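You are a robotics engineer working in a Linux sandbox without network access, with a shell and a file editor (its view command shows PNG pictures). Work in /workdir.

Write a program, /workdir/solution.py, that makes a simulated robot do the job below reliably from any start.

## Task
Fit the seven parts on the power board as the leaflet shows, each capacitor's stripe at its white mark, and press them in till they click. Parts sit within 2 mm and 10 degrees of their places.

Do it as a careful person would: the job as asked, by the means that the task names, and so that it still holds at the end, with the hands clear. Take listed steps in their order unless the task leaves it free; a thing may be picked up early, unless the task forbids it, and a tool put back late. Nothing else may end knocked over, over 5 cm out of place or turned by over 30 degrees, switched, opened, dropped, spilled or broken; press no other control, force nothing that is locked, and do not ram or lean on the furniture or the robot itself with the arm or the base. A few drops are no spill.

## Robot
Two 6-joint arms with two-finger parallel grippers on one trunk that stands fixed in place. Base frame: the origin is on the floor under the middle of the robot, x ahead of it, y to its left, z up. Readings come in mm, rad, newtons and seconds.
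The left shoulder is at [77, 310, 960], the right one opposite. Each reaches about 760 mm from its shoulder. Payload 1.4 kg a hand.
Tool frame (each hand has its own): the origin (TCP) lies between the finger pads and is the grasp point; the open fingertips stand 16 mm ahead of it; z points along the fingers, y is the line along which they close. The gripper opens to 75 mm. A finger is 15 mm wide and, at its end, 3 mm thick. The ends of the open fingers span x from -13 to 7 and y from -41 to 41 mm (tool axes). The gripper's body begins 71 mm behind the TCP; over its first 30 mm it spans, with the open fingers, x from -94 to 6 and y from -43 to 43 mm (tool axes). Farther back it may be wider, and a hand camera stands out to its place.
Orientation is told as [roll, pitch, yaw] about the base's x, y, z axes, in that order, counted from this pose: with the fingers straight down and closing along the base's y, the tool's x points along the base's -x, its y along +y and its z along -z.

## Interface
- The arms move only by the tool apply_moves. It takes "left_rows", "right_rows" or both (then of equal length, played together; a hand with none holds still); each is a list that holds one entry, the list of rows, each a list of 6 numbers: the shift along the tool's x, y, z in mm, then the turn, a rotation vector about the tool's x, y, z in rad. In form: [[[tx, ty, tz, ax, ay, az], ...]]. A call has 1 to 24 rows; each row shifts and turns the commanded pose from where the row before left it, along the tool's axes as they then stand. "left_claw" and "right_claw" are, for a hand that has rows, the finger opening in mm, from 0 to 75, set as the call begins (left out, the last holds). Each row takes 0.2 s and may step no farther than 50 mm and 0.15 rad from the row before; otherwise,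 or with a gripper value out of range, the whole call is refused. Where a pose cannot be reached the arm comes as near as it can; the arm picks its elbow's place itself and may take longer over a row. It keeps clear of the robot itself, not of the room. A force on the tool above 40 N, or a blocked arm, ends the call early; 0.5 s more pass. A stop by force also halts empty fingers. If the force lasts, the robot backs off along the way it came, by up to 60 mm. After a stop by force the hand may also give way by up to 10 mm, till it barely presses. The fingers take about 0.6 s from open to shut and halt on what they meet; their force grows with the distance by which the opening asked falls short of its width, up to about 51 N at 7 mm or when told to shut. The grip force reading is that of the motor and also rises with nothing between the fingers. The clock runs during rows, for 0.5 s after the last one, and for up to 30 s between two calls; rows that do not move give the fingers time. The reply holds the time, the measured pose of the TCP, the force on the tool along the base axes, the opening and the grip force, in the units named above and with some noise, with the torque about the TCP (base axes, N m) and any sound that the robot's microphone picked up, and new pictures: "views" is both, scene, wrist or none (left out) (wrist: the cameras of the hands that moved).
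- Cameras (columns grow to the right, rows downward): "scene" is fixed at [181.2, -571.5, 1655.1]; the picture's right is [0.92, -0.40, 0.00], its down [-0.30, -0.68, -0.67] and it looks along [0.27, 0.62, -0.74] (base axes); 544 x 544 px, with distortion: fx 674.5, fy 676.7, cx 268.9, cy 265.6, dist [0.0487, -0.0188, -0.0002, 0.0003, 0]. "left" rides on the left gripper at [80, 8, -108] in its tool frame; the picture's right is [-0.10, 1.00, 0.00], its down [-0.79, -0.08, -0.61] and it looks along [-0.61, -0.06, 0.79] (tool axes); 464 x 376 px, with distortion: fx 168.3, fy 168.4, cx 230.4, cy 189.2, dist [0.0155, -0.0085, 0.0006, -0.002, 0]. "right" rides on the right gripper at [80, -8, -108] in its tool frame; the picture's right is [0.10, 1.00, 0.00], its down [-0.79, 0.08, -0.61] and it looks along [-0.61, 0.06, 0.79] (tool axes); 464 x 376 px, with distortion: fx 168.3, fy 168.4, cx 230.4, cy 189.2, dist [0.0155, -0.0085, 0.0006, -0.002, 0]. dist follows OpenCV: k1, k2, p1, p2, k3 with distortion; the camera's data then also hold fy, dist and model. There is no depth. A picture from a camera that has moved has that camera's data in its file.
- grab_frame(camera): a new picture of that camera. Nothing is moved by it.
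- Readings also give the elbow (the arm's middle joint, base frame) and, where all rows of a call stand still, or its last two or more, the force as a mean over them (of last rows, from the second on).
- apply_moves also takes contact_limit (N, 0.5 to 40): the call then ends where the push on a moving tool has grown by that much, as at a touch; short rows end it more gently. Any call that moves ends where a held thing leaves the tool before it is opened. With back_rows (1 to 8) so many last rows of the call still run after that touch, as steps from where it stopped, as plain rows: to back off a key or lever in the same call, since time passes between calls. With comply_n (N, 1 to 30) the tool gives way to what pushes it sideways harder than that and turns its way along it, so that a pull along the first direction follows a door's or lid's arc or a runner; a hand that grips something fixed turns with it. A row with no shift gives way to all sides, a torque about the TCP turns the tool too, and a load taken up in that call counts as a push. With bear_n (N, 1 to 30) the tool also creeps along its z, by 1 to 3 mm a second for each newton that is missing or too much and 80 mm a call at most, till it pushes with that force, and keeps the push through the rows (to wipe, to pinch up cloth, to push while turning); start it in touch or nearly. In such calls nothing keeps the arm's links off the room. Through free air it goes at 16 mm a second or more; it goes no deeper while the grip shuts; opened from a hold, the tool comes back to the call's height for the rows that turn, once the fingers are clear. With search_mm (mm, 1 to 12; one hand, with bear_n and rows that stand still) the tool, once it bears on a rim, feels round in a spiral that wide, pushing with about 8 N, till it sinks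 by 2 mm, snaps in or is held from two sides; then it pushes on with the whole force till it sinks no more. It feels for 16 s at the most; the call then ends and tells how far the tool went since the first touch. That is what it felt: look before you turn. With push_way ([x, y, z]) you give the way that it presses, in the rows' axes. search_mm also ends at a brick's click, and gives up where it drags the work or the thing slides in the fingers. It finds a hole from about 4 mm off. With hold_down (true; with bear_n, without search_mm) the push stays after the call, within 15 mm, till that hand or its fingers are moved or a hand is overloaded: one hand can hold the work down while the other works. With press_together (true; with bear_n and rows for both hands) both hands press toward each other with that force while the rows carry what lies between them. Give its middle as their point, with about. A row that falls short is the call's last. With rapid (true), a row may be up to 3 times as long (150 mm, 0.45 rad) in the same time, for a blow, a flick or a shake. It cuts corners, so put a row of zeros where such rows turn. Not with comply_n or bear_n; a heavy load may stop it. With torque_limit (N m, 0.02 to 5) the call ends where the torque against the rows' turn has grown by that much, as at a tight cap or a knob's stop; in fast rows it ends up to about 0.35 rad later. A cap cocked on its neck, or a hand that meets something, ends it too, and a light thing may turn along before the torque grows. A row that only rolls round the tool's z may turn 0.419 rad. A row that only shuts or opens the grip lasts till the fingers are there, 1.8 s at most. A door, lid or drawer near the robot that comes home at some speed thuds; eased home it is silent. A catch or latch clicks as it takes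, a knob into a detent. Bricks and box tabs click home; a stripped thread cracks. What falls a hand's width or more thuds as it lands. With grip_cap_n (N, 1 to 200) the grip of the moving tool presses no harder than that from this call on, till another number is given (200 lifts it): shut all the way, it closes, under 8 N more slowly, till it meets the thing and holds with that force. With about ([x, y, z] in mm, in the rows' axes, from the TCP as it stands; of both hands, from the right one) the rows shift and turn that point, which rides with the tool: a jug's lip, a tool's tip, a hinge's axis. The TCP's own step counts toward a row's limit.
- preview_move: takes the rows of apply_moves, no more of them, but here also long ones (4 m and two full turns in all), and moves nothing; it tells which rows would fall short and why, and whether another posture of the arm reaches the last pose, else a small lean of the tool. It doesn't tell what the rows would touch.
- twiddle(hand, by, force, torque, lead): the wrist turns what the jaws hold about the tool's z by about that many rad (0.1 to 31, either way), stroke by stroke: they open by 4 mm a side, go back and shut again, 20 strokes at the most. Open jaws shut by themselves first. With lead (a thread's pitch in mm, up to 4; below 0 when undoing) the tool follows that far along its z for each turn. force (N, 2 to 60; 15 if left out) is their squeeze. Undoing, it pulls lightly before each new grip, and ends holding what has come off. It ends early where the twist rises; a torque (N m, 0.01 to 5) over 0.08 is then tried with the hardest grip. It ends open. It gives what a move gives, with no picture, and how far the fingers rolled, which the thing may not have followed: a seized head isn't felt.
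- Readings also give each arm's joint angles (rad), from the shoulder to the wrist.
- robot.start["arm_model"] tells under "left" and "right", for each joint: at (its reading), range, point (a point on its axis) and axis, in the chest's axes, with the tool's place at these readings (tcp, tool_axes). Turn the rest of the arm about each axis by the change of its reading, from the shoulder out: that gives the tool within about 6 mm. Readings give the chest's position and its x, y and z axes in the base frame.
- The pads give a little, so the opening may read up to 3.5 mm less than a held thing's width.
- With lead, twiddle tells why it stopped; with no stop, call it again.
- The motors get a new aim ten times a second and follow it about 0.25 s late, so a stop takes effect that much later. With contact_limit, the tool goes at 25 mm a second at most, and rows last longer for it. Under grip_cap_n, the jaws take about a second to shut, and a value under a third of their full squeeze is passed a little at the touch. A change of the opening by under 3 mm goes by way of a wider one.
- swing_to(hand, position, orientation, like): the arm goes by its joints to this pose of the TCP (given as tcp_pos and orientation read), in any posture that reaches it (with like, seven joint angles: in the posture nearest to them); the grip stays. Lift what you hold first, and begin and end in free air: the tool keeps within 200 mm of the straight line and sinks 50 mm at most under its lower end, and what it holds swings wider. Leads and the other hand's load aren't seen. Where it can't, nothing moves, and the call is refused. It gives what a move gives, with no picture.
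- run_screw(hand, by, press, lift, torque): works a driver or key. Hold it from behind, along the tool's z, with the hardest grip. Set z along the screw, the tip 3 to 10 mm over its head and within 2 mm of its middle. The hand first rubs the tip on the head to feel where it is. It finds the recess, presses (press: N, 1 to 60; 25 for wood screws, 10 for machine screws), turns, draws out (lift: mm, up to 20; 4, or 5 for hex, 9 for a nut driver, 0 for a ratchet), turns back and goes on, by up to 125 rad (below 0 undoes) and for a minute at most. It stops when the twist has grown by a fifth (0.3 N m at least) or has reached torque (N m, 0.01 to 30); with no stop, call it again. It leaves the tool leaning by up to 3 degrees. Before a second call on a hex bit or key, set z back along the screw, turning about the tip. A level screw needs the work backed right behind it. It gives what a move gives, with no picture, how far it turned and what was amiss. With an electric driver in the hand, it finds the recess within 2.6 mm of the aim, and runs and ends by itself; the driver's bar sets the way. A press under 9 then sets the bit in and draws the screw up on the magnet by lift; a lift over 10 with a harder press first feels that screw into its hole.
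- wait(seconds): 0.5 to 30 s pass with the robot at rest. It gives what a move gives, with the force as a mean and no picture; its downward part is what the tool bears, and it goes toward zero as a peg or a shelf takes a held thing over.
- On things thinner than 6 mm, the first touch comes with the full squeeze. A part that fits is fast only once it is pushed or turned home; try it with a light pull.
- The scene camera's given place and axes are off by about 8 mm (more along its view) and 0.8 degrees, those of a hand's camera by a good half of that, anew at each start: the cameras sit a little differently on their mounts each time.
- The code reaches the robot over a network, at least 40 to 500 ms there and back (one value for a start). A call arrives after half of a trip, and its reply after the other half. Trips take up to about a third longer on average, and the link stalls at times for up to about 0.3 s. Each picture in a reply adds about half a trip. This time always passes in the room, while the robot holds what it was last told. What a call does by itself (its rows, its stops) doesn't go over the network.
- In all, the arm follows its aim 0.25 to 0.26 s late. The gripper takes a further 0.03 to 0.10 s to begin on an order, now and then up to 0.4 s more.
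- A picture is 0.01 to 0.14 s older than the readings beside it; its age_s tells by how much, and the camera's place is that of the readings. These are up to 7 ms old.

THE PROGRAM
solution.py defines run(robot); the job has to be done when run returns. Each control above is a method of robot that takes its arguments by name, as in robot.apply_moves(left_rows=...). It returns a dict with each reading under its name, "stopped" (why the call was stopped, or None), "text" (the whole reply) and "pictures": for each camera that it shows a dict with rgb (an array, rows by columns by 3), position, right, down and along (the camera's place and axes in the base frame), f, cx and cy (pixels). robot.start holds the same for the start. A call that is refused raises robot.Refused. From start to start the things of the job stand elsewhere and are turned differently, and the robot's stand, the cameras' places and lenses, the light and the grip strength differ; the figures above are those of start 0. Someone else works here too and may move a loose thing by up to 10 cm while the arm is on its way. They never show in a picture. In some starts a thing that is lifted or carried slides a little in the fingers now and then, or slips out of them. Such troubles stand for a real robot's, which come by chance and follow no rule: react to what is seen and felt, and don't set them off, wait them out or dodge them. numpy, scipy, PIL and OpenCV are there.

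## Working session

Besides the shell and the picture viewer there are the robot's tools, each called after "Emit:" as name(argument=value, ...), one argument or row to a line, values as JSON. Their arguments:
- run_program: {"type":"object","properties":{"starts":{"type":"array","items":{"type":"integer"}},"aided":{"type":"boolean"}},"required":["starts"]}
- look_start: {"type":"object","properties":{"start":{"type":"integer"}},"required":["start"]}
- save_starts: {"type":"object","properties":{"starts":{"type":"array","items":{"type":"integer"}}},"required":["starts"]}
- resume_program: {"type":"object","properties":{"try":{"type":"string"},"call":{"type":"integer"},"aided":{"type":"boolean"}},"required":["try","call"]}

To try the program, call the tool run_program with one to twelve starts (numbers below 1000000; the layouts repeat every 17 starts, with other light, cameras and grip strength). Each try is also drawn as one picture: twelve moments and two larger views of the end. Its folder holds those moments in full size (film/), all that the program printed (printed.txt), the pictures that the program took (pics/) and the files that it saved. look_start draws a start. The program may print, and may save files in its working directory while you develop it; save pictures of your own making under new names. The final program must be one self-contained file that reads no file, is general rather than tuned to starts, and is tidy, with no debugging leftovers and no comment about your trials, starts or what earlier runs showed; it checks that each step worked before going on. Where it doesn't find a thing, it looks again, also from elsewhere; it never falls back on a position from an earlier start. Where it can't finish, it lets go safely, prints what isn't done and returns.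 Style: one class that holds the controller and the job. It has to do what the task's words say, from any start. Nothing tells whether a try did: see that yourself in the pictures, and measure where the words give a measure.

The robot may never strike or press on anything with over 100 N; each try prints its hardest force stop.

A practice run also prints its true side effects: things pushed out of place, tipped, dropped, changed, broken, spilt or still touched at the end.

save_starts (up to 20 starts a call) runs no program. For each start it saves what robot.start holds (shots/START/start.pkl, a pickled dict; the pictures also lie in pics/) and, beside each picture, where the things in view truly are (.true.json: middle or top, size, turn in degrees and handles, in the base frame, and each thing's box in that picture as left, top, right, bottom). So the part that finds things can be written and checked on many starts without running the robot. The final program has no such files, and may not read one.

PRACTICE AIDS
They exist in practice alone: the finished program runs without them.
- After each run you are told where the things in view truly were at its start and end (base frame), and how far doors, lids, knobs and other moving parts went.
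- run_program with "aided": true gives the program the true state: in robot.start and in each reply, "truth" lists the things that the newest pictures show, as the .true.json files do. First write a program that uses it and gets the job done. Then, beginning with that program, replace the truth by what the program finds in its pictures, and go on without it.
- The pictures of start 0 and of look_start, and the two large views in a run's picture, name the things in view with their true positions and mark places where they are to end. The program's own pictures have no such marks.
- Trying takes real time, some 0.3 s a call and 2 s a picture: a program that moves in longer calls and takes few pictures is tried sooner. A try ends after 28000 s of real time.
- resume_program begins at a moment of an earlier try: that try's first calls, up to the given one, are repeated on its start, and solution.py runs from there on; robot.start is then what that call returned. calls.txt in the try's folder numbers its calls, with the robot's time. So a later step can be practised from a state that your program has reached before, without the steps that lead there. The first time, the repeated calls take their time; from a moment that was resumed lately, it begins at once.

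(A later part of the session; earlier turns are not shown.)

```bash
cd /workdir; cat src/68_choose*; cat src/70_hold*
```

```text
    # ------------------------------------------------------------ choosing grasps

    def posture_costs(self, hand, tools, far):
        """Rates a stack of tool poses that are reached from the poses far; inf where the arm can't take them."""
        q, before = self.rough_joints(hand, tools), self.rough_joints(hand, far)
        margin, elbow = np.minimum(leeway(q), leeway(before)), np.minimum(q, before)[:, 2]
        costs = 0.05 / np.maximum(margin, 0.01) + 0.1 / np.maximum(elbow - 0.3, 0.01)
        for failed in self.shunned[hand]:
            costs += 3 * np.exp(-((q - failed) ** 2).sum(1) / 0.2)
        return np.where((margin > 0.065) & (elbow > 0.5), costs, np.inf)

    def grasp_costs(self, hand, frame, grasps, room, back, skip=None):
        """Rates grasps on a part at frame, with the fingers open by room; inf where they can't be taken.

        The tool must also be able to stand back by that shift, or along its own axis if back is a number."""
        tools = frame @ grasps["tool"]
        lean = np.arccos(np.clip(-tools[:, 2, 2], -1, 1))
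        costs = self.posture_costs(hand, tools, tools @ shift(z=-back) if np.isscalar(back) else pose(None, back) @ tools)
        tips = carry(tools, np.array([(FLAT_X, 0, TIP_Z), (FINGER_BACK[-1], 0, TIP_Z)]))
        costs[(lean > 57 * DEG) | (self.fixed_gap(tips).min(1) < -0.3)] = np.inf
        costs += (lean / (45 * DEG)) ** 2 + 40 / grasps["area"]
        tested, gaps = self.some_of(costs, 2500), np.full(len(grasps), -1.0)
        for width in np.unique(grasps["width"][tested]):
            some = tested[grasps["width"][tested] == width]
            gaps[some] = self.hand_gaps(hand, tools[some], round(width + room), skip, BODY_MARGIN)
        return costs + np.where(gaps > -0.3, 3 / np.maximum(gaps, 1.2) + 3 * np.maximum(1.2 - gaps, 0), np.inf)

    def pick_options(self, part, hand, frame):
        """The grasps by which a hand can pick a part up from this pose, and their costs."""
        kind, up = part.kind, frame[2, :3]
        if kind.round and abs(up[2]) < 0.9:
            grasps = spun(self.grasps[kind.name], [math.atan2(up[0], -up[1])])
        else:
            grasps = self.all_grasps(kind)
        upward = up @ grasps["tool"][:, :3, :3]
        some = (upward[:, 2] < -0.5) & (abs(upward[:, 1]) < 0.65)
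        costs = self.grasp_costs(hand, frame, grasps[some], APPROACH_ROOM, STAND_OFF, part) + (upward[some, 1] / 0.3) ** 2
        return grasps[some][costs < np.inf], costs[costs < np.inf]

    def seats(self, part):
        """The poses, in the board's frame, in which a part sits right."""
        return [shift(*part.place) @ pose(rot_z(spin)) for spin in (0, math.pi)[:1 + part.kind.half_turn]]

    def seat_costs(self, part, hand, grasps):
        """Rates grasps for setting a part into the board, for each of its seats."""
        kind, tools = part.kind, grasps["tool"]
        offset = (grasps["centre"] - kind.tips.mean(0)) * (1, 1, 0)
        lever = norm(np.cross(offset, tools[:, :3, 1]), axis=1)
        extra = (lever / 4) ** 2 + kind.round * (1 + tools[:, 1, 0]) * 0.6
        return np.array([self.grasp_costs(hand, self.board @ seat, grasps, RELEASE_ROOM, HOVER * UP, part) + extra
                         for seat in self.seats(part)])

    def some_of(self, costs, count, spread=1.5):
        """Numbers of some of the options that can be taken; the cheaper are the likelier."""
        chosen = np.argsort(costs - spread * self.chance.gumbel(size=len(costs)))[:count]
        return chosen[costs[chosen] < np.inf]

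    def all_grasps(self, kind):
        grasps = self.grasps[kind.name]
        return spun(grasps, np.arange(0, 180, 22.5) * DEG) if kind.round else grasps

    def seat_options(self, part, hand, count):
        """Some of the grasps by which a hand can set a part into the board, and their costs."""
        grasps = self.all_grasps(part.kind)
        grasps = grasps[grasps["tool"][:, 2, 2] < -0.5]
        costs = self.seat_costs(part, hand, grasps).min(0)
        some = self.some_of(costs, count)
        return grasps[some], costs[some]

    def passing_costs(self, hand, give, takes):
        return passing_costs(hand, give, takes, self.eye(OTHER[hand])[:3, 3])

    def aloft_costs(self, hand, tools):
        """Rates tool poses for work in the air: low over the table, so that a part that drops doesn't go far."""
        corners = carry(tools, np.vstack([hand_boxes(hand, 0)[0], (0, 0, TIP_Z), -WRIST_TO_TCP]))
        spare = np.minimum(corners[..., 2] - BOARD_Z - 45, corners[..., 0] - TRUNK_X - 15) - (45, 35, 15, 20, 5, 45)
        costs = self.posture_costs(hand, tools, tools @ shift(z=-STAND_OFF)) + (tools[:, 2, 3] - BOARD_Z - 60) / 150
        return np.where(spare.min(1) > 0, costs, np.inf)

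    def aloft_poses(self, hand):
        """Tool poses between the robot and the board, turned every way, with their costs."""
        costs = self.aloft_costs(hand, self.aloft)
        return self.aloft[costs < np.inf], costs[costs < np.inf]

    def meeting(self, hand, poses, across, opening):
        """The best of a hand's poses for meeting the other hand, which is to stand at across from it."""
        tools, costs = poses
        costs = costs + self.aloft_costs(OTHER[hand], tools @ across)
        for k in np.argsort(costs)[:8]:
            aims = [(hand, tools[k])] + [(OTHER[hand], tools[k] @ across @ shift(z=-back)) for back in (0, STAND_OFF)]
            joints = [self.joints_for(*aim) for aim in aims]
            if costs[k] == np.inf or any(q is None for q in joints):
                continue
            giver, *takers = (self.stance(arm, q, opening) for (arm, _), q in zip(aims, joints))
            if (min(self.room_gap(stance) for stance in (giver, *takers)) > 20
                    and min(self.arms_gap(giver, taker, hands=False) for taker in takers) > 30):
                return Record(cost=costs[k], joints=joints[0])
        return None

    def best_pass(self, part, hand, gives, costs, passes):
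        """The cheapest plan to pass a part on from one of the grasps gives and into the board; None if there is none."""
        some_gives = self.some_of(costs, 120 if passes == 1 else 20)
        gives, costs, count = gives[some_gives], costs[some_gives], min(PAIRS // len(some_gives), 3000)
        if passes == 1:
            takes, later = self.seat_options(part, OTHER[hand], count)
        else:
            takes = self.chance.choice(self.all_grasps(part.kind), count)
            later = 40 / takes["area"]
        totals = costs[:, None] + [self.passing_costs(hand, give, takes) for give in gives] + later + passes * PASSING
        if passes == 2:
            some, (ends, last) = self.some_of(totals.min(0), 120, 0.5), self.seat_options(part, hand, 200)
            onward = [np.min(last + self.passing_costs(OTHER[hand], take, ends), initial=np.inf) for take in takes[some]]
            takes, totals = takes[some], totals[:, some] + onward
        poses, plans, tried = self.aloft_poses(hand), [], []
        for flat in np.argsort(totals, None)[:600]:
            number, take, cost = flat // len(takes), takes[flat % len(takes)], totals.flat[flat]
            if cost == np.inf or len(tried) > 60 or any(plan.cost < cost + 1.5 for plan in plans):
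                break
            across = inv(gives[number]["tool"]) @ take["tool"]
            if all(norm(across[:3, :3] - old) > 0.3 for old in tried):
                tried.append(across[:3, :3])
                meeting = self.meeting(hand, poses, across, take["width"] + APPROACH_ROOM)
                if meeting:
                    plans.append(Record(cost=cost + meeting.cost, hand=hand, number=some_gives[number], take=take,
                                        joints=meeting.joints, seat=None))
        return min(plans, key=lambda plan: plan.cost, default=None)

    def plan(self, part, options, may_lay_down):
        """The cheapest way of a part into the board; options tells for each hand the grasps it may begin with.

        The plan names the hand, the grasp's number and what comes next: the seat, the other hand's grasp, or
        neither, if the part is first to be laid down where it is easier to get at."""
        options, plans = {hand: some for hand, some in options.items() if len(some[0])}, []
        for hand, (grasps, costs) in options.items():
            totals = costs + self.seat_costs(part, hand, grasps)
            seat, number = np.unravel_index(totals.argmin(), totals.shape)
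            plans.append(Record(cost=totals.min(), hand=hand, number=number, take=None, seat=self.seats(part)[seat]))
            if may_lay_down:
                plans.append(Record(cost=costs.min() + LAYING_DOWN + 4 * part.laid_down, hand=hand,
                                    number=costs.argmin(), take=None, seat=None))
        for passes in (1, 2):
            for hand, (grasps, costs) in sorted(options.items(), key=lambda option: option[1][1].min()):
                if all(plan.cost > costs.min() + 2 + passes * (PASSING + 3) for plan in plans):
                    plans += filter(None, [self.best_pass(part, hand, grasps, costs, passes)])
        return min((plan for plan in plans if plan.cost < np.inf), key=lambda plan: plan.cost, default=None)

    def laying_options(self, hand, on_pins=False):
        """Poses on the free table in which a hand can lay down what it holds, and their costs."""
        held = self.held[hand]
        kind, grasp = held.part.kind, grasp_of(held.part.kind, held.grip)
        ground = map_points(TABLE_Z + 40)[::12, ::12]
        spare = cv2.distanceTransform(self.open_table.astype(np.uint8), cv2.DIST_L2, 3)[::12, ::12] * MAP_STEP
        for box in self.fixtures.values():
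            spare = np.minimum(spare, box_distance(carry(box.back, ground), box.half + (0, 0, 40)))
        for part in self.parts_near(ground):
            spare = np.minimum(spare, norm(ground - part.pose[:3, 3], axis=2) - 25)
        free = (spare > 30) & (abs(ground[..., 0] - 390) < 130) & (abs(ground[..., 1]) < 420)
        places, roomy = ground[free], 40 / spare[free]
        ways = np.cross(UP, held.grip[1, :3]) * np.array([[1], [-1]]) if kind.round else kind.rests[1:]
        frames, costs = [], []
        for way, yaw, drop in itertools.product([*ways] + [UP] * on_pins, range(0, 360, 30), (1, 5, 12)):
            rotation = rot_z(yaw * DEG) @ turn_between(unit(way), UP)
            origin = -rotation @ kind.middle * (1, 1, 0) + (drop - 40 - (kind.points @ rotation[2]).min()) * UP
            for k in self.some_of(roomy, 8):
                frames.append(pose(rotation, places[k] + origin))
                costs.append(roomy[k] + 0.4 * drop + 2 * (angle_between(way, held.upward) > 20 * DEG))
        if not frames:
            raise Mishap("there is no free place on the table")
        frames = np.array(frames)
        return frames, costs + self.grasp_costs(hand, frames, np.tile(grasp, len(frames)), RELEASE_ROOM, HOVER * UP)

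    def best_laying(self, hand):
        """The pose in which to lay a part down so that it is easiest to get into the board from there."""
        part = self.held[hand].part
        frames, costs = self.laying_options(hand)
        some, options, origins = self.some_of(costs, 16, 0.6), {}, {}
        if not len(some):
            raise Mishap(f"the {hand} hand can't lay the {part.kind.name} down")
        for picker in SIDE:
            picks = [self.pick_options(part, picker, frames[k]) for k in some]
            origins[picker] = np.repeat(some, [len(grasps) for grasps, _ in picks])
            options[picker] = np.hstack([grasps for grasps, _ in picks]), np.hstack([c for _, c in picks]) + costs[origins[picker]]
        plan = self.plan(part, options, False)
        return frames[origins[plan.hand][plan.number] if plan else costs.argmin()]

    # ------------------------------------------------------------ a part in the hand

    def hand_shot(self, hand, view, step=0.5):
        """A shot of the part that a hand holds, in that hand's tool frame."""
        held, other = self.held[hand], inv(view.other) @ self.eye(view.hand)
        kind = held.part.kind
        shot = make_shot(view, self.eye(hand) if view.hand == hand else other, carry(held.grip, kind.middle),
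                         kind.radius + 9, step)
        shot.cover = np.minimum(self.own_hand(view, shot.rays, 0.8, shot.turned),
                                finger_depth(shot.rays, other @ shot.turned, view.other_opening, 1.5))
        shot.slip = 0.1 if view.hand == hand else 2.5
        return shot

    def line_up(self, view):
        """Corrects where a view has the other hand, by the part that this holds."""
        held = self.held[OTHER[view.hand]]
        for reach in (6, 1.5):
            move = lined_up(held.part.kind, held.grip, self.hand_shot(OTHER[view.hand], view, 0.9), reach)
            view.other = view.other @ pose(None, move)

    def check_grip(self, hand, view, board=None):
        """Follows small shifts of a part in the fingers; after a larger one it has to be inspected anew.

        If its pins stand on the board, given in the tool's frame, that tells how far it is from the camera."""
        held, loose = self.held[hand], 1 if board is None else 2
        kind, shot = held.part.kind, self.hand_shot(hand, view)
        for neighbour, frame in self.seated():
            depth = cast(grown(neighbour, 2.0), shot.rays, inv(frame) @ self.camera(view) @ shot.turned)[0]
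            shot.cover = np.minimum(shot.cover, depth)
        prior = holding_prior(kind, held.anchor, 0.8 * loose, 0.015 * loose, 0.0)
        fit = refine(kind, held.grip, [shot], prior if board is None else standing_prior(kind, prior, board), (1, 0.5, 0, 0))
        off = apart(kind, fit.pose, held.anchor)
        self.log("grip", hand, kind.name, deg6(off), "miss", fit.miss, fit.area, fit.cost, self.versus(kind, self.tool(hand) @ fit.pose))  #DBG
        self.keep("grip", hand, [view], held.anchor, fit.pose, kind.name)  #DBG
        held.grip, ray = fit.pose, unit(carry(held.anchor, kind.middle) - self.eye(hand)[:3, 3])
        if max(norm(np.cross(off[:3], ray)) / 2.5, abs(off[:3] @ ray) / 4.5, abs(off[4]) / (3.5 * DEG)) > loose:
            held.doubt = 1.0
            raise Mishap(f"the {kind.name} has shifted in the fingers")

    def show(self, hand, side):
        """Turns a side of the held part, given in the tool's frame, to the other hand's camera. Gives both views."""
        held, other = self.held[hand], OTHER[hand]
        tools, costs = self.aloft_poses(hand)
        costs = (costs - 4 * tools[:, :3, :3] @ side @ unit((-0.3, -0.8 * SIDE[hand], 0.55))
                 + 0.4 * abs(self.rough_joints(hand, tools) - self.joints[hand]).max(1))
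        for q in (self.joints_for(hand, tools[k]) for k in np.argsort(costs)[:30]):
            if q is not None and self.room_gap(self.stance(hand, q)) > 20:
                self.travel(hand, q, views="wrist")
                break
        own, tool = self.look(hand), self.tool(hand)
        centre, facing = carry(tool @ held.grip, held.part.kind.middle), tool[:3, :3] @ side

        def cost(eye):
            way, radius = unit(eye - centre), held.part.kind.radius
            behind = centre - way * np.arange(radius + 12, 300, 8)[:, None]
            near_hand = hand_distance(carry(inv(tool), behind), hand, held.width) - radius
            near_fixture = min(box_distance(carry(box.back, behind), box.half).min() for box in self.fixtures.values())
            return (norm(eye - centre) / 70 - 4 * way @ facing + 1.5 * ramp(-near_hand.min(), -5, radius)
                    + 0.5 * ramp(-near_fixture, -40, 0))

        q = self.viewpoint(other, centre, cost, (95, 115, 145), (10, 25, 40, 55), held.part.kind.radius + 2)
        if q is None:
            self.shunned[hand].append(self.joints[hand])
            raise Mishap(f"the {other} hand's camera gets no view of the {held.part.kind.name}")
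        self.travel(other, q, views="wrist")
        view = self.look(other)
        self.park(other)
        self.line_up(view)
        return [own, view]

    def inspect(self, hand):
        """Shows the held part to the other hand's camera till it is sure how the part sits in the fingers."""
        held = self.held[hand]
        part, kind, seen = held.part, held.part.kind, [unit(self.eye(hand)[:3, 3])]
        for _ in range(4):
            ratings = ((SIDES @ np.transpose(seen)).max(1) + 0.6 * SIDES[:, 1] ** 2 + 4 * ramp(-SIDES[:, 2], 0.2, 0.8)
                       + 2 * kind.round * SIDES @ held.grip[:3, 1])
            views = self.show(hand, SIDES[ratings.argmin()])
            seen.append(unit((inv(views[1].other) @ self.eye(OTHER[hand]))[:3, 3] - carry(held.grip, kind.middle)))
            shots, fits = [self.hand_shot(hand, view) for view in views], []
            ways = part.ways + [Record(turn=twin, cost=SURE) for twin in kind.twins]
            for way, lean in itertools.product(ways, (0, -0.25, 0.25) if held.doubt >= 1 else [0]):
                anchor = held.grip @ way.turn
                hold = pinch_of(kind, anchor)
                if (way is ways[0] or not lean) and hold.width == held.width:
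                    anchor = centred(kind, anchor)
                    prior = holding_prior(kind, anchor, 0.8 + 2 * held.doubt, 0.02 + 0.2 * held.doubt, 0.4)
                    fits.append(refine(kind, nudged(kind, anchor, lean * np.eye(6)[4]), shots, prior, (2, 1, 0.5, 0, 0)))
                    fits[-1].way = way
            clarity = min(0.18 / min(fits, key=lambda fit: fit.cost).miss, 1) ** 2
            for fit in fits:
                fit.cost = clarity * fit.cost + fit.way.cost
            best = weigh(part, fits)
            self.log("inspect", kind.name, deg6(apart(kind, best.pose, held.grip)), "sd", deg6(np.sqrt(np.diag(best.spread))), "miss", best.miss, best.area, [int(fit.cost) for fit in fits], [int(way.cost) for way in part.ways], best.slips[1], self.versus(kind, self.tool(hand) @ best.pose))  #DBG
            self.keep("inspect", hand, views, held.grip, best.pose, kind.name)  #DBG
            held.grip = held.anchor = best.pose
            stripe_seen = not kind.round or best.pose[:3, 2] @ best.spread[3:, 3:] @ best.pose[:3, 2] < (3 * DEG) ** 2
            if stripe_seen and clarity > 0.45 and len(part.ways) == 1:
                break
        if not stripe_seen:
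            raise Mishap(f"the {kind.name}'s stripe isn't to be seen")
        held.doubt = 0.0

    # ------------------------------------------------------------ taking and giving

    def confirm(self, part, views):
        """Checks in new views that a part still lies in its place. Gives its pose as they tell it."""
        kind, before = part.kind, part.pose
        centre = carry(before, kind.middle)
        older = [view for view, _, _ in self.views_of(centre, part.views, 2)]
        shots = [self.table_shot(view, centre, kind.radius + 9, 0.65, part) for view in views[::-1] + older]
        for number, shot in enumerate(shots):
            shot.slip = 0.3 if number < len(views) else 2.0
        fits = [refine(kind, before @ way.turn, shots, lying_prior(kind, 0.02, 1.0), (2, 1, 0.5, 0, 0))
                for way in (part.ways if len(views) == 1 else part.ways[:1])]
        for fit, way in zip(fits, part.ways):
            fit.alone = compare(kind, pose(None, fit.slips[0]) @ fit.pose, shots[0], slopes=False)
            fit.cost = way.cost + EVIDENCE * fit.alone.cost
        best = weigh(part, fits) if len(views) == 1 else fits[0]
        self.log("confirm", kind.name, deg6(apart(kind, best.pose, before)), "miss", best.miss, best.alone.miss, best.alone.area, best.alone.cost, [int(way.cost) for way in part.ways], self.versus(kind, best.pose))  #DBG
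        self.keep("confirm", views[0].hand, views[-1:], before, best.pose, kind.name)  #DBG
        wanders = len(views) > 1 and norm(apart(kind, best.pose, before)[:3]) > 5
        if wanders or best.alone.area > 80 and best.alone.cost > -0.5 * best.alone.area:
            raise Moved(f"the {kind.name} isn't where it was")
        part.pose = best.pose
        if norm(turn_of(followed(kind, np.eye(4), before, best.pose))) > 25 * DEG:
            raise Mishap(f"the {kind.name} lies otherwise than it seemed")
        if best.miss + best.alone.miss > 0.5 and part.doubted < 2:
            part.doubted += 1
            raise Mishap(f"it isn't clear how the {kind.name} lies")
        return best.pose

    def offered(self, hand, views):
        """The pose of the part that the other hand holds out, as this hand's new views tell it."""
        held = self.held[OTHER[hand]]
        kind = held.part.kind
        if len(views) == 1:
            self.line_up(views[0])
        else:
            views[-1].other = inv(self.tool(hand)) @ self.camera(views[0]) @ inv(self.eye(hand)) @ views[0].other
        shots = [self.hand_shot(OTHER[hand], view) for view in views]
        for shot in shots:
            shot.slip = 0.3
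        trust = trusting(2.2, 2.2, 2.2, 0.015, 0.015, 0.015)
        fit = refine(kind, held.grip, shots, lambda frame: (apart(kind, frame, held.grip), trust), (1.5, 1, 0.5, 0, 0))
        self.log("offered", kind.name, deg6(apart(kind, fit.pose, held.grip)), "lined", twist_of(inv(self.tool(OTHER[hand])) @ self.tool(hand) @ views[-1].other)[:3], "sd", np.sqrt(np.diag(fit.spread))[:3], "miss", fit.miss, fit.area, fit.cost)  #DBG
        self.keep("offered", OTHER[hand], views[-1:], held.grip, fit.pose, kind.name)  #DBG
        return self.tool(hand) @ views[-1].other @ fit.pose

    def close_on(self, hand, hold):
        """Shuts the fingers, gently at first. Tells whether they have the part by this pinch."""
        self.set_claw(hand, 0, 5, grip_cap_n=6)
        self.log("closing", hand, self.opening(hand), hold.width)  #DBG
        self.set_claw(hand, 0, 2, grip_cap_n=hold.force)
        self.log("closed", hand, self.opening(hand), hold.width, self.reply[hand + "_gripper_force"], self.force(hand))  #DBG
        return abs(self.opening(hand) + 1.0 - hold.width) < 2.0

    def take(self, part, hand, grasp, frame, locate):
        """Grips a part that is expected at frame; locate tells its pose from new views."""
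        kind, target, lead, views = part.kind, frame @ grasp["tool"], 0.0, []
        hold = pinch_of(kind, inv(grasp["tool"]))
        self.claw[hand] = hold.width + APPROACH_ROOM
        self.travel(hand, self.joints_near(hand, target @ shift(z=-STAND_OFF)), views="wrist")
        try:
            for short in (13, 0):
                views.append(self.look(hand))
                seen = locate(views)
                target, frame = followed(kind, target, frame, seen), seen
                lead = self.approach(hand, target @ shift(z=-short), -16 * target[:3, 2], lead, 2 if short else 3)
            if not self.close_on(hand, hold):
                self.shunned[hand].append(self.joints[hand])
                self.set_claw(hand, hold.width + APPROACH_ROOM)
                raise Mishap(f"the {hand} hand's fingers missed the {kind.name}")
        except Mishap:
            self.straight(hand, target @ shift(z=-STAND_OFF))
            raise
        grip = centred(kind, inv(self.tool(hand)) @ frame)
        self.held[hand] = Record(part=part, width=hold.width, grip=grip, anchor=grip, upward=frame[2, :3], doubt=0.0)

    def pick(self, part):
        options = {hand: self.pick_options(part, hand, part.pose) for hand in SIDE}
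        plan = self.plan(part, options, True)
        if plan is None:
            self.forget([self.hand_for(part.pose[:3, 3])])
            raise Mishap(f"no hand gets at the {part.kind.name}")
        hand, kind = plan.hand, part.kind
        self.log("PICK", kind.name, hand, plan.cost, "seat" if plan.seat is not None else "pass" if plan.take is not None else "lay", options[hand][0][plan.number]["width"], options[hand][0][plan.number]["area"], (part.pose @ options[hand][0][plan.number]["tool"])[:3, 2])  #DBG
        try:
            self.take(part, hand, options[hand][0][plan.number], part.pose, functools.partial(self.confirm, part))
        except Mishap as mishap:
            part.pose, part.last_seen = None, carry(part.pose, kind.middle)
            if isinstance(mishap, Moved) and part.last_seen[2] > BLOCK_Z:
                self.forget([self.hand_for(part.last_seen)])
            raise
        upright, part.pose = part.pose[2, 2] > 0.99, None
        self.held[hand].doubt = 0.05 * (kind.round or any(way.cost < SURE / 3 for way in part.ways[1:])) if upright else 0.3
        self.lift(hand, step=6.0)

    def hand_over(self, hand, plan):
        held, other = self.held[hand], OTHER[hand]
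        self.travel(hand, plan.joints, views="wrist")
        self.check_grip(hand, self.look(hand))
        try:
            self.take(held.part, other, plan.take, self.tool(hand) @ held.grip, functools.partial(self.offered, other))
        except Mishap:
            self.shunned[hand].append(plan.joints)
            held.doubt = 0.3
            raise
        self.held[hand], self.held[other].doubt = None, 0.1
        self.set_claw(hand, held.width + RELEASE_ROOM)
        self.withdraw(hand)

    def lay_down(self, hand, frame):
        held = self.held[hand]
        target = frame @ inv(held.grip)
        self.travel(hand, self.joints_near(hand, shift(z=HOVER) @ target))
        self.approach(hand, target, 16 * UP, self.approach(hand, shift(z=10) @ target, 16 * UP, tries=2), 1)
        self.held[hand], held.part.last_seen = None, carry(frame, held.part.kind.middle)
        held.part.laid_down += 1
        self.set_claw(hand, held.width + RELEASE_ROOM)
        self.lift(hand)
```

```bash
cd /workdir; diff -rq src /tmp/src_021; cat src/60_plan*; cat src/50_rig*
```

```text
    # ------------------------------------------------------------ keeping clear

    def stance(self, hand, q=None, opening=None, load=None):
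        """The room that an arm takes up, with the part that it holds (load: the part and its pose in the hand)."""
        q = self.joints[hand] if q is None else q
        opening = round(self.claw_width(hand) if opening is None else opening)
        tool = true_pose(hand, self.unknowns[hand], q, self.slack[hand])
        load = self.held[hand] if load is None else load
        balls, radii = arm_balls(hand, q)
        return Record(hand=hand, tool=tool, back=inv(tool), opening=opening, balls=balls, radii=radii,
                      points=carry(tool, hand_points(hand, opening)),
                      load=carry(tool @ load.grip, load.part.kind.points) if load else np.zeros((0, 3)))

    def claw_width(self, hand):
        return self.opening(hand) if self.held[hand] else self.claw[hand]

    def fixed_gap(self, points):
        """Distance of points from the table and the fixtures."""
        return np.min([points[..., 2] - TABLE_Z] + [box_distance(points @ box.back[:3, :3].T + box.back[:3, 3], box.half)
                                                    for box in self.fixtures.values()], 0)

    def parts_near(self, places, skip=None):
        return [part for part in self.parts if part.pose is not None and part is not skip
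                and norm(part.pose[:3, 3] - places, axis=-1).min() < 200]

    def hand_gaps(self, hand, tools, opening, skip=None, body_margin=0.0):
        """Distance of a hand, in each of a stack of poses, from all that lies and stands about."""
        body = carry(tools, body_points(hand, opening))
        gaps = [self.fixed_gap(carry(tools, finger_points(opening))), self.fixed_gap(body) - body_margin,
                body[..., 0] - TRUNK_X]
        for part in self.parts_near(tools[:, :3, 3], skip):
            local = carry(inv(tools) @ part.pose, part.kind.points)
            gaps += [finger_distance(local, opening), body_distance(local, hand, opening) - body_margin]
        return np.hstack(gaps).min(1)

    def room_gap(self, stance):
        """Distance of an arm and its load from all that lies and stands about."""
        gaps = [self.hand_gaps(stance.hand, stance.tool[None], stance.opening), self.fixed_gap(stance.balls) - stance.radii]
        if len(stance.load):
            gaps += [self.fixed_gap(stance.load)] + [part_distance(part.kind, carry(inv(part.pose), stance.load))
                                                     for part in self.parts_near(stance.tool[:3, 3])]
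        return np.hstack(gaps).min()

    @staticmethod
    def arms_gap(a, b, hands=True):
        """Distance between the two arms; that between their hands may be left out."""
        gap = (norm(a.balls[:, None] - b.balls, axis=2) - a.radii[:, None] - b.radii).min()
        for one, two in ((a, b), (b, a)):
            points = np.vstack([one.points, one.load]) if hands else one.points[:0]
            radii = np.r_[np.zeros(len(points)), one.radii]
            local = carry(two.back, np.vstack([points, one.balls]))
            near = norm(local - (-20, 0, -80), axis=1) < 260
            if near.any():
                gap = min(gap, (hand_distance(local[near], two.hand, two.opening) - radii[near]).min())
        return gap

    def gap(self, hand, q, other=None):
        stance = self.stance(hand, q)
        return min(self.room_gap(stance), self.arms_gap(stance, other or self.stance(OTHER[hand])))

    def route(self, hand, goal, margin=22.0):
        """A way of motor angles to goal that keeps clear of everything; None if none is found."""
        other, start = self.stance(OTHER[hand]), self.joints[hand]
        ends = [(forward(hand, q)[:3, 3], min(self.gap(hand, q, other), 25.0) - 3) for q in (start, goal)]

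        def clear(a, b):
            for q in joint_line(hand, a, b, 20.0, 0.12):
                place = forward(hand, q)[:3, 3]
                if self.gap(hand, q, other) < min([margin] + [gap + 0.15 * norm(place - end) for end, gap in ends]):
                    return False
            return True

        def eased(q, height, back):
            frame = forward(hand, q)
            return inverse(hand, shift(z=height) @ frame @ shift(z=-back), 0.03)

        def ways():
            yield []
            for height, back in ((40, 20), (0, 70), (100, 30)):
                first, last = eased(start, height, back), eased(goal, height, back)
                for via in ([first], [last], [first, last], [first, self.rest_joints[hand], last]):
                    yield [q for q in via if q is not None]
            yield self.trail[hand]
            yield self.trail[hand] + [self.rest_joints[hand]]
            chance = np.random.default_rng(0)
            for _ in range(60):
                middle = start + (goal - start) * chance.uniform(0.2, 0.8) + chance.normal(0, 0.35, 6) - (0, 0.2, 0, 0, 0, 0)
                yield [np.clip(middle, LOWEST + 0.05, HIGHEST - 0.05)]

        for via in ways():
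            stops = [start] + via + [goal]
            if all(clear(a, b) for a, b in zip(stops, stops[1:])):
                return [q for a, b in zip(stops, stops[1:]) for q in joint_line(hand, a, b, 36.0, 0.12)]
        return None

    def follow(self, hand, goal, way, rest, **options):
        self.anchor()
        start, way = self.joints[hand], way or self.route(hand, goal, 11.0)
        if way is None or not self.drive({hand: self.against_friction(hand, way)}, rest, **options):
            self.shunned[hand].append(goal)
            raise Mishap(f"the {hand} arm has no clear way")
        self.trail[hand] = way[-2::-1] + [start]

    def travel(self, hand, goal, rest=2, **options):
        """Takes an arm to the motor angles goal by a clear way; the other arm makes way if its hand is empty."""
        idle = not self.held[OTHER[hand]]
        crowded = idle and self.arms_gap(self.stance(hand, goal), self.stance(OTHER[hand])) < 70
        way = None if crowded else self.route(hand, goal)
        if way is None and idle:
            self.park(OTHER[hand])
            way = self.route(hand, goal)
        self.follow(hand, goal, way, rest, **options)

    def park(self, hand):
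        goal = self.rest_joints[hand]
        if abs(self.joints[hand] - goal).max() > 0.1:
            self.follow(hand, goal, self.route(hand, goal), 0)

    # ------------------------------------------------------------ choosing where to look from

    def sight_gap(self, start, end, stances, reach):
        """How near hands come to the line of sight, from the camera to within reach of its end."""
        length = norm(end - start)
        points = start + unit(end - start) * np.arange(30, max(length - reach, 31), 4)[:, None]
        return min(hand_distance(carry(s.back, points), s.hand, s.opening).min() for s in stances)

    def joints_to_see(self, hand, aim, margin=0.06):
        """Motor angles that bring the camera to the place of aim, with the tool along its axes."""
        return self.joints_for(hand, aim @ pose(None, -self.eye(hand)[:3, 3]), margin)

    def viewpoint(self, hand, target, cost, distances, elevations, reach=10.0, margin=15.0):
        """Motor angles for a free view of target. cost rates the camera's place; None if there is no view."""
        other, options = self.stance(OTHER[hand]), []
        turns = np.array(list(itertools.product((22, 34, 12), (0, -25, 25), (0, -45, 45, -90, 90))))
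        penalties = abs(turns - (22, 0, 0)) @ (1 / 100, 1 / 150, 1 / 400)
        ahead = inv(aimed_camera(np.zeros(3), 0, 0, 0, 37.6, 0, 0))
        turns = np.array([ahead @ aimed_camera(np.zeros(3), 0, 0, 0, *angles) for angles in turns])
        for way in itertools.product(distances, elevations, range(-150, 151, 15)):
            aim = aimed_camera(target, *way, 37.6, 0, 0)
            rating = cost(aim[:3, 3])
            if rating is not None and self.sight_gap(aim[:3, 3], target, [other], reach) > 2:
                tools = aim @ turns @ pose(None, -self.eye(hand)[:3, 3])
                q = self.rough_joints(hand, tools)
                totals = rating + penalties + 0.08 * abs(q - self.joints[hand]).max(1)
                usable = (leeway(q) > 0.05) & (tools[:, 2, 3] > TABLE_Z + TIP_Z + margin)
                options += zip(totals[usable], tools[usable])
        options.sort(key=lambda option: option[0])
        opening, shut_off = round(self.claw_width(hand)), list(self.shunned[hand])
        for first in range(0, len(options), 100):
            tools = np.array([tool for _, tool in options[first:first + 100]])
            fingers = carry(other.back @ tools, finger_points(opening)[::3])
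            tools = tools[hand_distance(fingers, other.hand, other.opening).min(1) > margin]
            for tool in tools[self.hand_gaps(hand, tools, opening) > margin] if len(tools) else ():
                q = self.joints_for(hand, tool)
                stance = None if q is None else self.stance(hand, q)
                if (stance and self.arms_gap(stance, other) > margin and self.room_gap(stance) > margin
                        and self.sight_gap((tool @ self.eye(hand))[:3, 3], target, [stance], 0) > 6
                        and len(shut_off) < len(self.shunned[hand]) + 4 and all(abs(q - old).max() > 0.3 for old in shut_off)):
                    if self.route(hand, q):
                        return q
                    shut_off.append(q)
        return None

class Mishap(Exception):
    """A step that didn't work."""


class Moved(Mishap):
    """A part isn't where it was seen."""


class BoardFitter:
    """The arms' controller and the job."""

    def __init__(self, robot):
        self.robot = robot
        self.reply = robot.start
        self.lens = {name: make_lens(picture) for name, picture in robot.start["pictures"].items()}
        self.command = {hand: self.read_pose(hand) for hand in SIDE}
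        self.mount = {hand: inv(self.command[hand]) @ camera_pose(robot.start["pictures"][hand]) for hand in SIDE}
        self.joints = {hand: self.read_joints(hand) for hand in SIDE}
        self.slack = {hand: np.zeros(6) for hand in SIDE}
        self.unknowns = {hand: USUAL.copy() for hand in SIDE}
        self.claw = {hand: 75.0 for hand in SIDE}
        self.trail = {hand: [] for hand in SIDE}
        self.board = None
        self.sightings = []
        self.adrift = set()
        self.snaps = self.pops = 0
        self.prepare_job()

    # ------------------------------------------------------------ readings

    def read_pose(self, hand):
        rotation = Rotation.from_euler("xyz", self.reply[hand + "_orientation"]).as_matrix()
        return pose(rotation @ DOWN, self.reply[hand + "_tcp_pos"])

    def read_joints(self, hand):
        q, side = np.delete(self.reply[hand + "_joint angles"], 2), SIDE[hand]
        q = np.array([-side * q[0], q[1], q[2], q[3], side * (q[4] - math.pi / 2), side * q[5]])
        finer = inverse(hand, self.read_pose(hand), -0.2)
        return finer if finer is not None and abs(finer - q).max() < 0.01 else q

    def force(self, hand):
        return np.array(self.reply[hand + "_ft_force"])

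    def opening(self, hand):
        return self.reply[hand + "_grip_width"]

    def tool(self, hand):
        """Where the tool truly is."""
        return true_pose(hand, self.unknowns[hand], self.joints[hand], self.slack[hand])

    def joints_for(self, hand, target, margin=0.02):
        """The motor angles that truly bring the tool to target; None if it is out of reach."""
        q = inverse(hand, inv(base_error(hand, self.unknowns[hand])) @ target, -0.1)
        if q is None:
            return None
        q = q - joint_error(hand, self.unknowns[hand], q, self.slack[hand])
        return q if leeway(q) >= margin else None

    def rough_joints(self, hand, targets):
        return solve(hand, inv(base_error(hand, self.unknowns[hand])) @ targets) - self.unknowns[hand][:6]

    def absorb(self, reply, ways=()):
        """Takes in a reply: counts the parts that snap in or pop out, and follows the play in the joints along their ways."""
        self.reply = reply
        sounds = " ".join(re.findall("heard.*", reply["text"].lower()))
        self.snaps += sounds.count("snap") + sounds.count("click")
        self.pops += sounds.count("pop")
        if "heard" in reply["text"]: self.log("~~", re.findall("heard.*", reply["text"]))  #DBG
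        for hand in SIDE:
            motor, passed = self.joints[hand], []
            for q in dict(ways).get(hand, [])[:-1]:
                motor = np.clip(motor, q - DEAD_BAND, q + DEAD_BAND)
                passed.append(motor)
            for q in passed + [self.read_joints(hand)]:
                self.slack[hand] = np.clip(self.slack[hand] + (q - self.joints[hand]) / PLAY, -1, 1)
                self.joints[hand] = q

    # ------------------------------------------------------------ motion

    def drive(self, ways, rest=1, claws=(), views=None, **options):
        """Sends the hands through lists of commanded joint angles. Tells whether they went all the way."""
        self.claw.update(claws)
        length = max(len(way) for way in ways.values()) + rest
        frames = {}
        for hand, way in ways.items():
            frames[hand] = [self.command[hand]]
            for q in way:
                frames[hand] += line(frames[hand][-1], forward(hand, q), 49.0, 0.149)
            length = max(length, len(frames[hand]) - 1 + rest)
        for way in frames.values():
            way += [way[-1]] * (length + 1 - len(way))
        for first in range(0, length, 24):
            order, told = dict(options), {}
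            for hand, way in frames.items():
                part = way[first:first + 25]
                order[hand + "_rows"] = [[twist_of(inv(a) @ b).tolist() for a, b in zip(part, part[1:])]]
                order[hand + "_claw"] = float(self.claw[hand])
                told[hand] = [q for q in (inverse(hand, frame, -0.2) for frame in part[1:]) if q is not None]
            if views and first + 24 >= length:
                order["views"] = views
            reply = self.robot.apply_moves(**order)
            self.absorb(reply, () if reply["stopped"] else told)
            self.command.update({hand: way[first:first + 25][-1] for hand, way in frames.items()})
            cut_short = reply["stopped"] or "out of reach" in reply["text"]
            if cut_short:
                self.log("!! drive", extra(self))  #DBG
                self.adrift = set(SIDE)
                self.anchor()
            self.check_loads()
            if cut_short:
                return False
        return True

    def check_loads(self):
        for hand, held in self.held.items():
            if held and self.opening(hand) < held.width - 6:
                self.held[hand], held.part.last_seen = None, self.tool(hand)[:3, 3]
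                raise Mishap(f"the {held.part.kind.name} slipped out of the {hand} hand")

    def anchor(self):
        """After a stop it isn't known what the arms are told: tells them to stand where they are."""
        for hand in sorted(self.adrift):
            self.command[hand] = self.read_pose(hand)
            with contextlib.suppress(self.robot.Refused):
                self.absorb(self.robot.swing_to(hand=hand, position=self.reply[hand + "_tcp_pos"],
                                                orientation=self.reply[hand + "_orientation"],
                                                like=self.reply[hand + "_joint angles"]))
                self.adrift.remove(hand)
            self.log("anchor", hand, self.adrift, deg6(twist_of(inv(self.command[hand]) @ self.read_pose(hand))), extra(self))  #DBG

    def against_friction(self, hand, way, lead=0.0):
        """Commands for a way of motor angles: each joint is led by as much as its friction holds it back."""
        commands, last = [], self.joints[hand]
        for q in way:
            commands.append(np.clip(q + DEAD_BAND * np.clip((q - last) / 0.002, -1, 1) + lead, LOWEST, HIGHEST))
            last = q
        return commands

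    def joints_near(self, hand, frame):
        """Motor angles for a tool pose, or for one a little nearer to the shoulder if it is too far."""
        inward = unit((ROOT[hand] - frame[:3, 3]) * (1, 1, 0))
        for back in range(0, 60, 2):
            q = self.joints_for(hand, pose(None, back * inward) @ frame, -0.1)
            if q is not None and q[2] > 0.45:
                return np.clip(q, LOWEST + 0.01, HIGHEST - 0.01)
        raise Mishap(f"the {hand} hand can't reach its aim")

    def straight(self, hand, target, step=9.0, **options):
        """Takes the tool straight to target, or as near to it as the arm reaches."""
        way = [self.joints_near(hand, frame) for frame in line(self.tool(hand), target, step, 0.1)]
        if not self.drive({hand: self.against_friction(hand, way)}, **options):
            raise Mishap(f"the {hand} hand was stopped")

    def lift(self, hand, **options):
        self.straight(hand, shift(z=HOVER) @ self.tool(hand), **options)

    def withdraw(self, hand, **options):
        self.straight(hand, self.tool(hand) @ shift(z=-STAND_OFF), **options)

    def approach(self, hand, target, back, lead=0.0, tries=3):
        """Brings the tool to target from the place that lies by back from it. Gives the lead that this takes.

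        The joints stick and slip alike each time, so a miss is made up for by backing off and coming again."""
        for _ in range(tries):
            start, end = (self.joints_near(hand, frame) for frame in (pose(None, back) @ target, target))
            way = joint_line(hand, self.joints[hand], start, 12.0, 0.1) + list(np.linspace(start, end, 4)[1:])
            went = self.drive({hand: self.against_friction(hand, way, lead)})
            miss, off = end - self.joints[hand], norm(self.tool(hand)[:3, 3] - target[:3, 3])
            self.log("  approach", hand, deg6(twist_of(inv(target) @ self.tool(hand))), np.rint(miss * 1e3), self.force(hand))  #DBG
            if not went or off > 5 and norm(self.force(hand)) > 11:
                self.shunned[hand].append(end)
                raise Mishap(f"the {hand} hand has met something")
            lead = lead + np.clip(miss, -0.01, 0.01)
            if off < 1.2:
                break
        return lead

    def pushing(self, hand, q, point, force):
        """The command with which the arm, standing at q, presses with this force at a point."""
        return q + jacobian(hand, q, point)[:3].T @ force / STIFFNESS

    def set_claw(self, hand, width, rest=3, **options):
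        self.drive({hand: []}, rest, {hand: width}, **options)

    # ------------------------------------------------------------ pictures and calibration

    def view(self, hand, picture):
        rgb = picture["rgb"]
        self.white[hand] = white_of(rgb, self.white[hand])
        return Record(hand=hand, rgb=rgb, lens=self.lens[hand], q=self.joints[hand], slack=self.slack[hand],
                      opening=self.opening(hand), on_board=None, white=self.white[hand], offset=np.zeros(3),
                      other=inv(self.tool(hand)) @ self.tool(OTHER[hand]), other_opening=self.opening(OTHER[hand]))

    def look(self, hand):
        picture = self.reply.get("pictures", {}).pop(hand, None)
        if picture is None:
            picture = self.robot.grab_frame(camera=hand)["pictures"][hand]
        return self.view(hand, picture)

    def eye(self, hand):
        """The camera's true pose on the tool."""
        return self.mount[hand] @ twist(self.unknowns[hand][24:])

    def camera(self, view):
        """The camera's pose as the calibrated arm tells it."""
        return true_pose(view.hand, self.unknowns[view.hand], view.q, view.slack) @ self.eye(view.hand)

    def match_print(self, view, search=0, hidden=None):
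        """Finds the board's print in a view. Gives the camera's pose over it, with its spread; None if it isn't seen."""
        red = view.rgb[:, :, 0].astype(np.float32) / 255
        dark = (view.rgb[:, :, 1] < max(75, 0.26 * view.white[1])).astype(np.uint8)
        dark = cv2.dilate(cv2.morphologyEx(dark, cv2.MORPH_OPEN, np.ones((5, 5))), np.ones((7, 7))) > 0
        camera = inv(self.board) @ self.camera(view)
        if search:
            spans = np.arange(-(search // 15), search // 15 + 1)
            camera = search_print(view.lens, camera, red, search, spans * 3 * DEG, np.clip(spans[::2], -1, 1) * 10)
        found = align_print(view.lens, camera, trusting(1.5, 1.5, 1.5, 0.012, 0.012, 0.012) * (not search), red,
                            dark if hidden is None else dark | hidden, (4, 2, 1.2, 0.7) if search else (2.5, 1.2, 0.7))
        self.log("sight", view.hand, found and (found[2], twist_of(inv(self.camera(view)) @ self.board @ found[0])))  #DBG
        if found is None or found[2] < 0.6:
            return None
        off = twist_of(inv(camera) @ found[0])
        if not search and (norm(off[:3]) > 6 or norm(off[3:]) > 2.5 * DEG):
            return None
        return Record(hand=view.hand, q=view.q, slack=view.slack, on_board=found[0], spread=found[1])

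    def sight_board(self, view, search=0, hidden=None):
        """Tells whether a view shows the board's print, and calibrates the arms by it."""
        seen = self.match_print(view, search, hidden)
        if seen:
            view.on_board = seen.on_board
            self.sightings.append(seen)
            self.calibrate()
        return bool(seen)

    def calibrate(self):
        """Fits both arms' unknowns and the board's place to all sightings of the board and the fingers."""
        for _ in range(2):
            normal, pull = np.diag(np.r_[1e-4, 1e-4, 1.0, 1 / SPREAD ** 2, 1 / SPREAD ** 2]), np.zeros(63)
            slot = {"left": np.s_[3:33], "right": np.s_[33:]}
            for hand in SIDE:
                pull[slot[hand]] = (USUAL - self.unknowns[hand]) / SPREAD ** 2
            for seen in self.sightings:
                hand, camera = seen.hand, self.camera(seen)
                local = np.kron(np.eye(2), camera[:3, :3].T)

                def about(centre):
                    return local @ np.block([[np.eye(3), skew(centre - camera[:3, 3])], [np.zeros((3, 3)), np.eye(3)]])

                by_joint = local @ jacobian(hand, seen.q, camera[:3, 3])
                slopes = np.zeros((6, 63))
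                slopes[:, :3] = -about(self.board[:3, 3])[:, (0, 1, 5)]
                slopes[:, slot[hand]] = np.c_[by_joint, by_joint * gravity_torque(hand, seen.q),
                                              by_joint * seen.slack, about(ROOT[hand]), np.eye(6)]
                noise = by_joint * (7e-4, 4e-4, 6e-4, 1e-3, 1e-3, 1e-3)
                weight = inv(seen.spread + noise @ noise.T + np.diag([0.02] * 3 + [1e-7] * 3))
                miss = twist_of(inv(camera) @ self.board @ seen.on_board)
                if len(self.sightings) > 8:
                    weight /= max(1.0, miss @ weight @ miss / 30)
                normal += slopes.T @ weight @ slopes
                pull += slopes.T @ weight @ miss
            step = np.linalg.solve(normal, pull)
            self.board = pose(rot_z(step[2]) @ self.board[:3, :3], self.board[:3, 3] + (step[0], step[1], 0))
            for hand in SIDE:
                self.unknowns[hand] = self.unknowns[hand] + step[slot[hand]]
```

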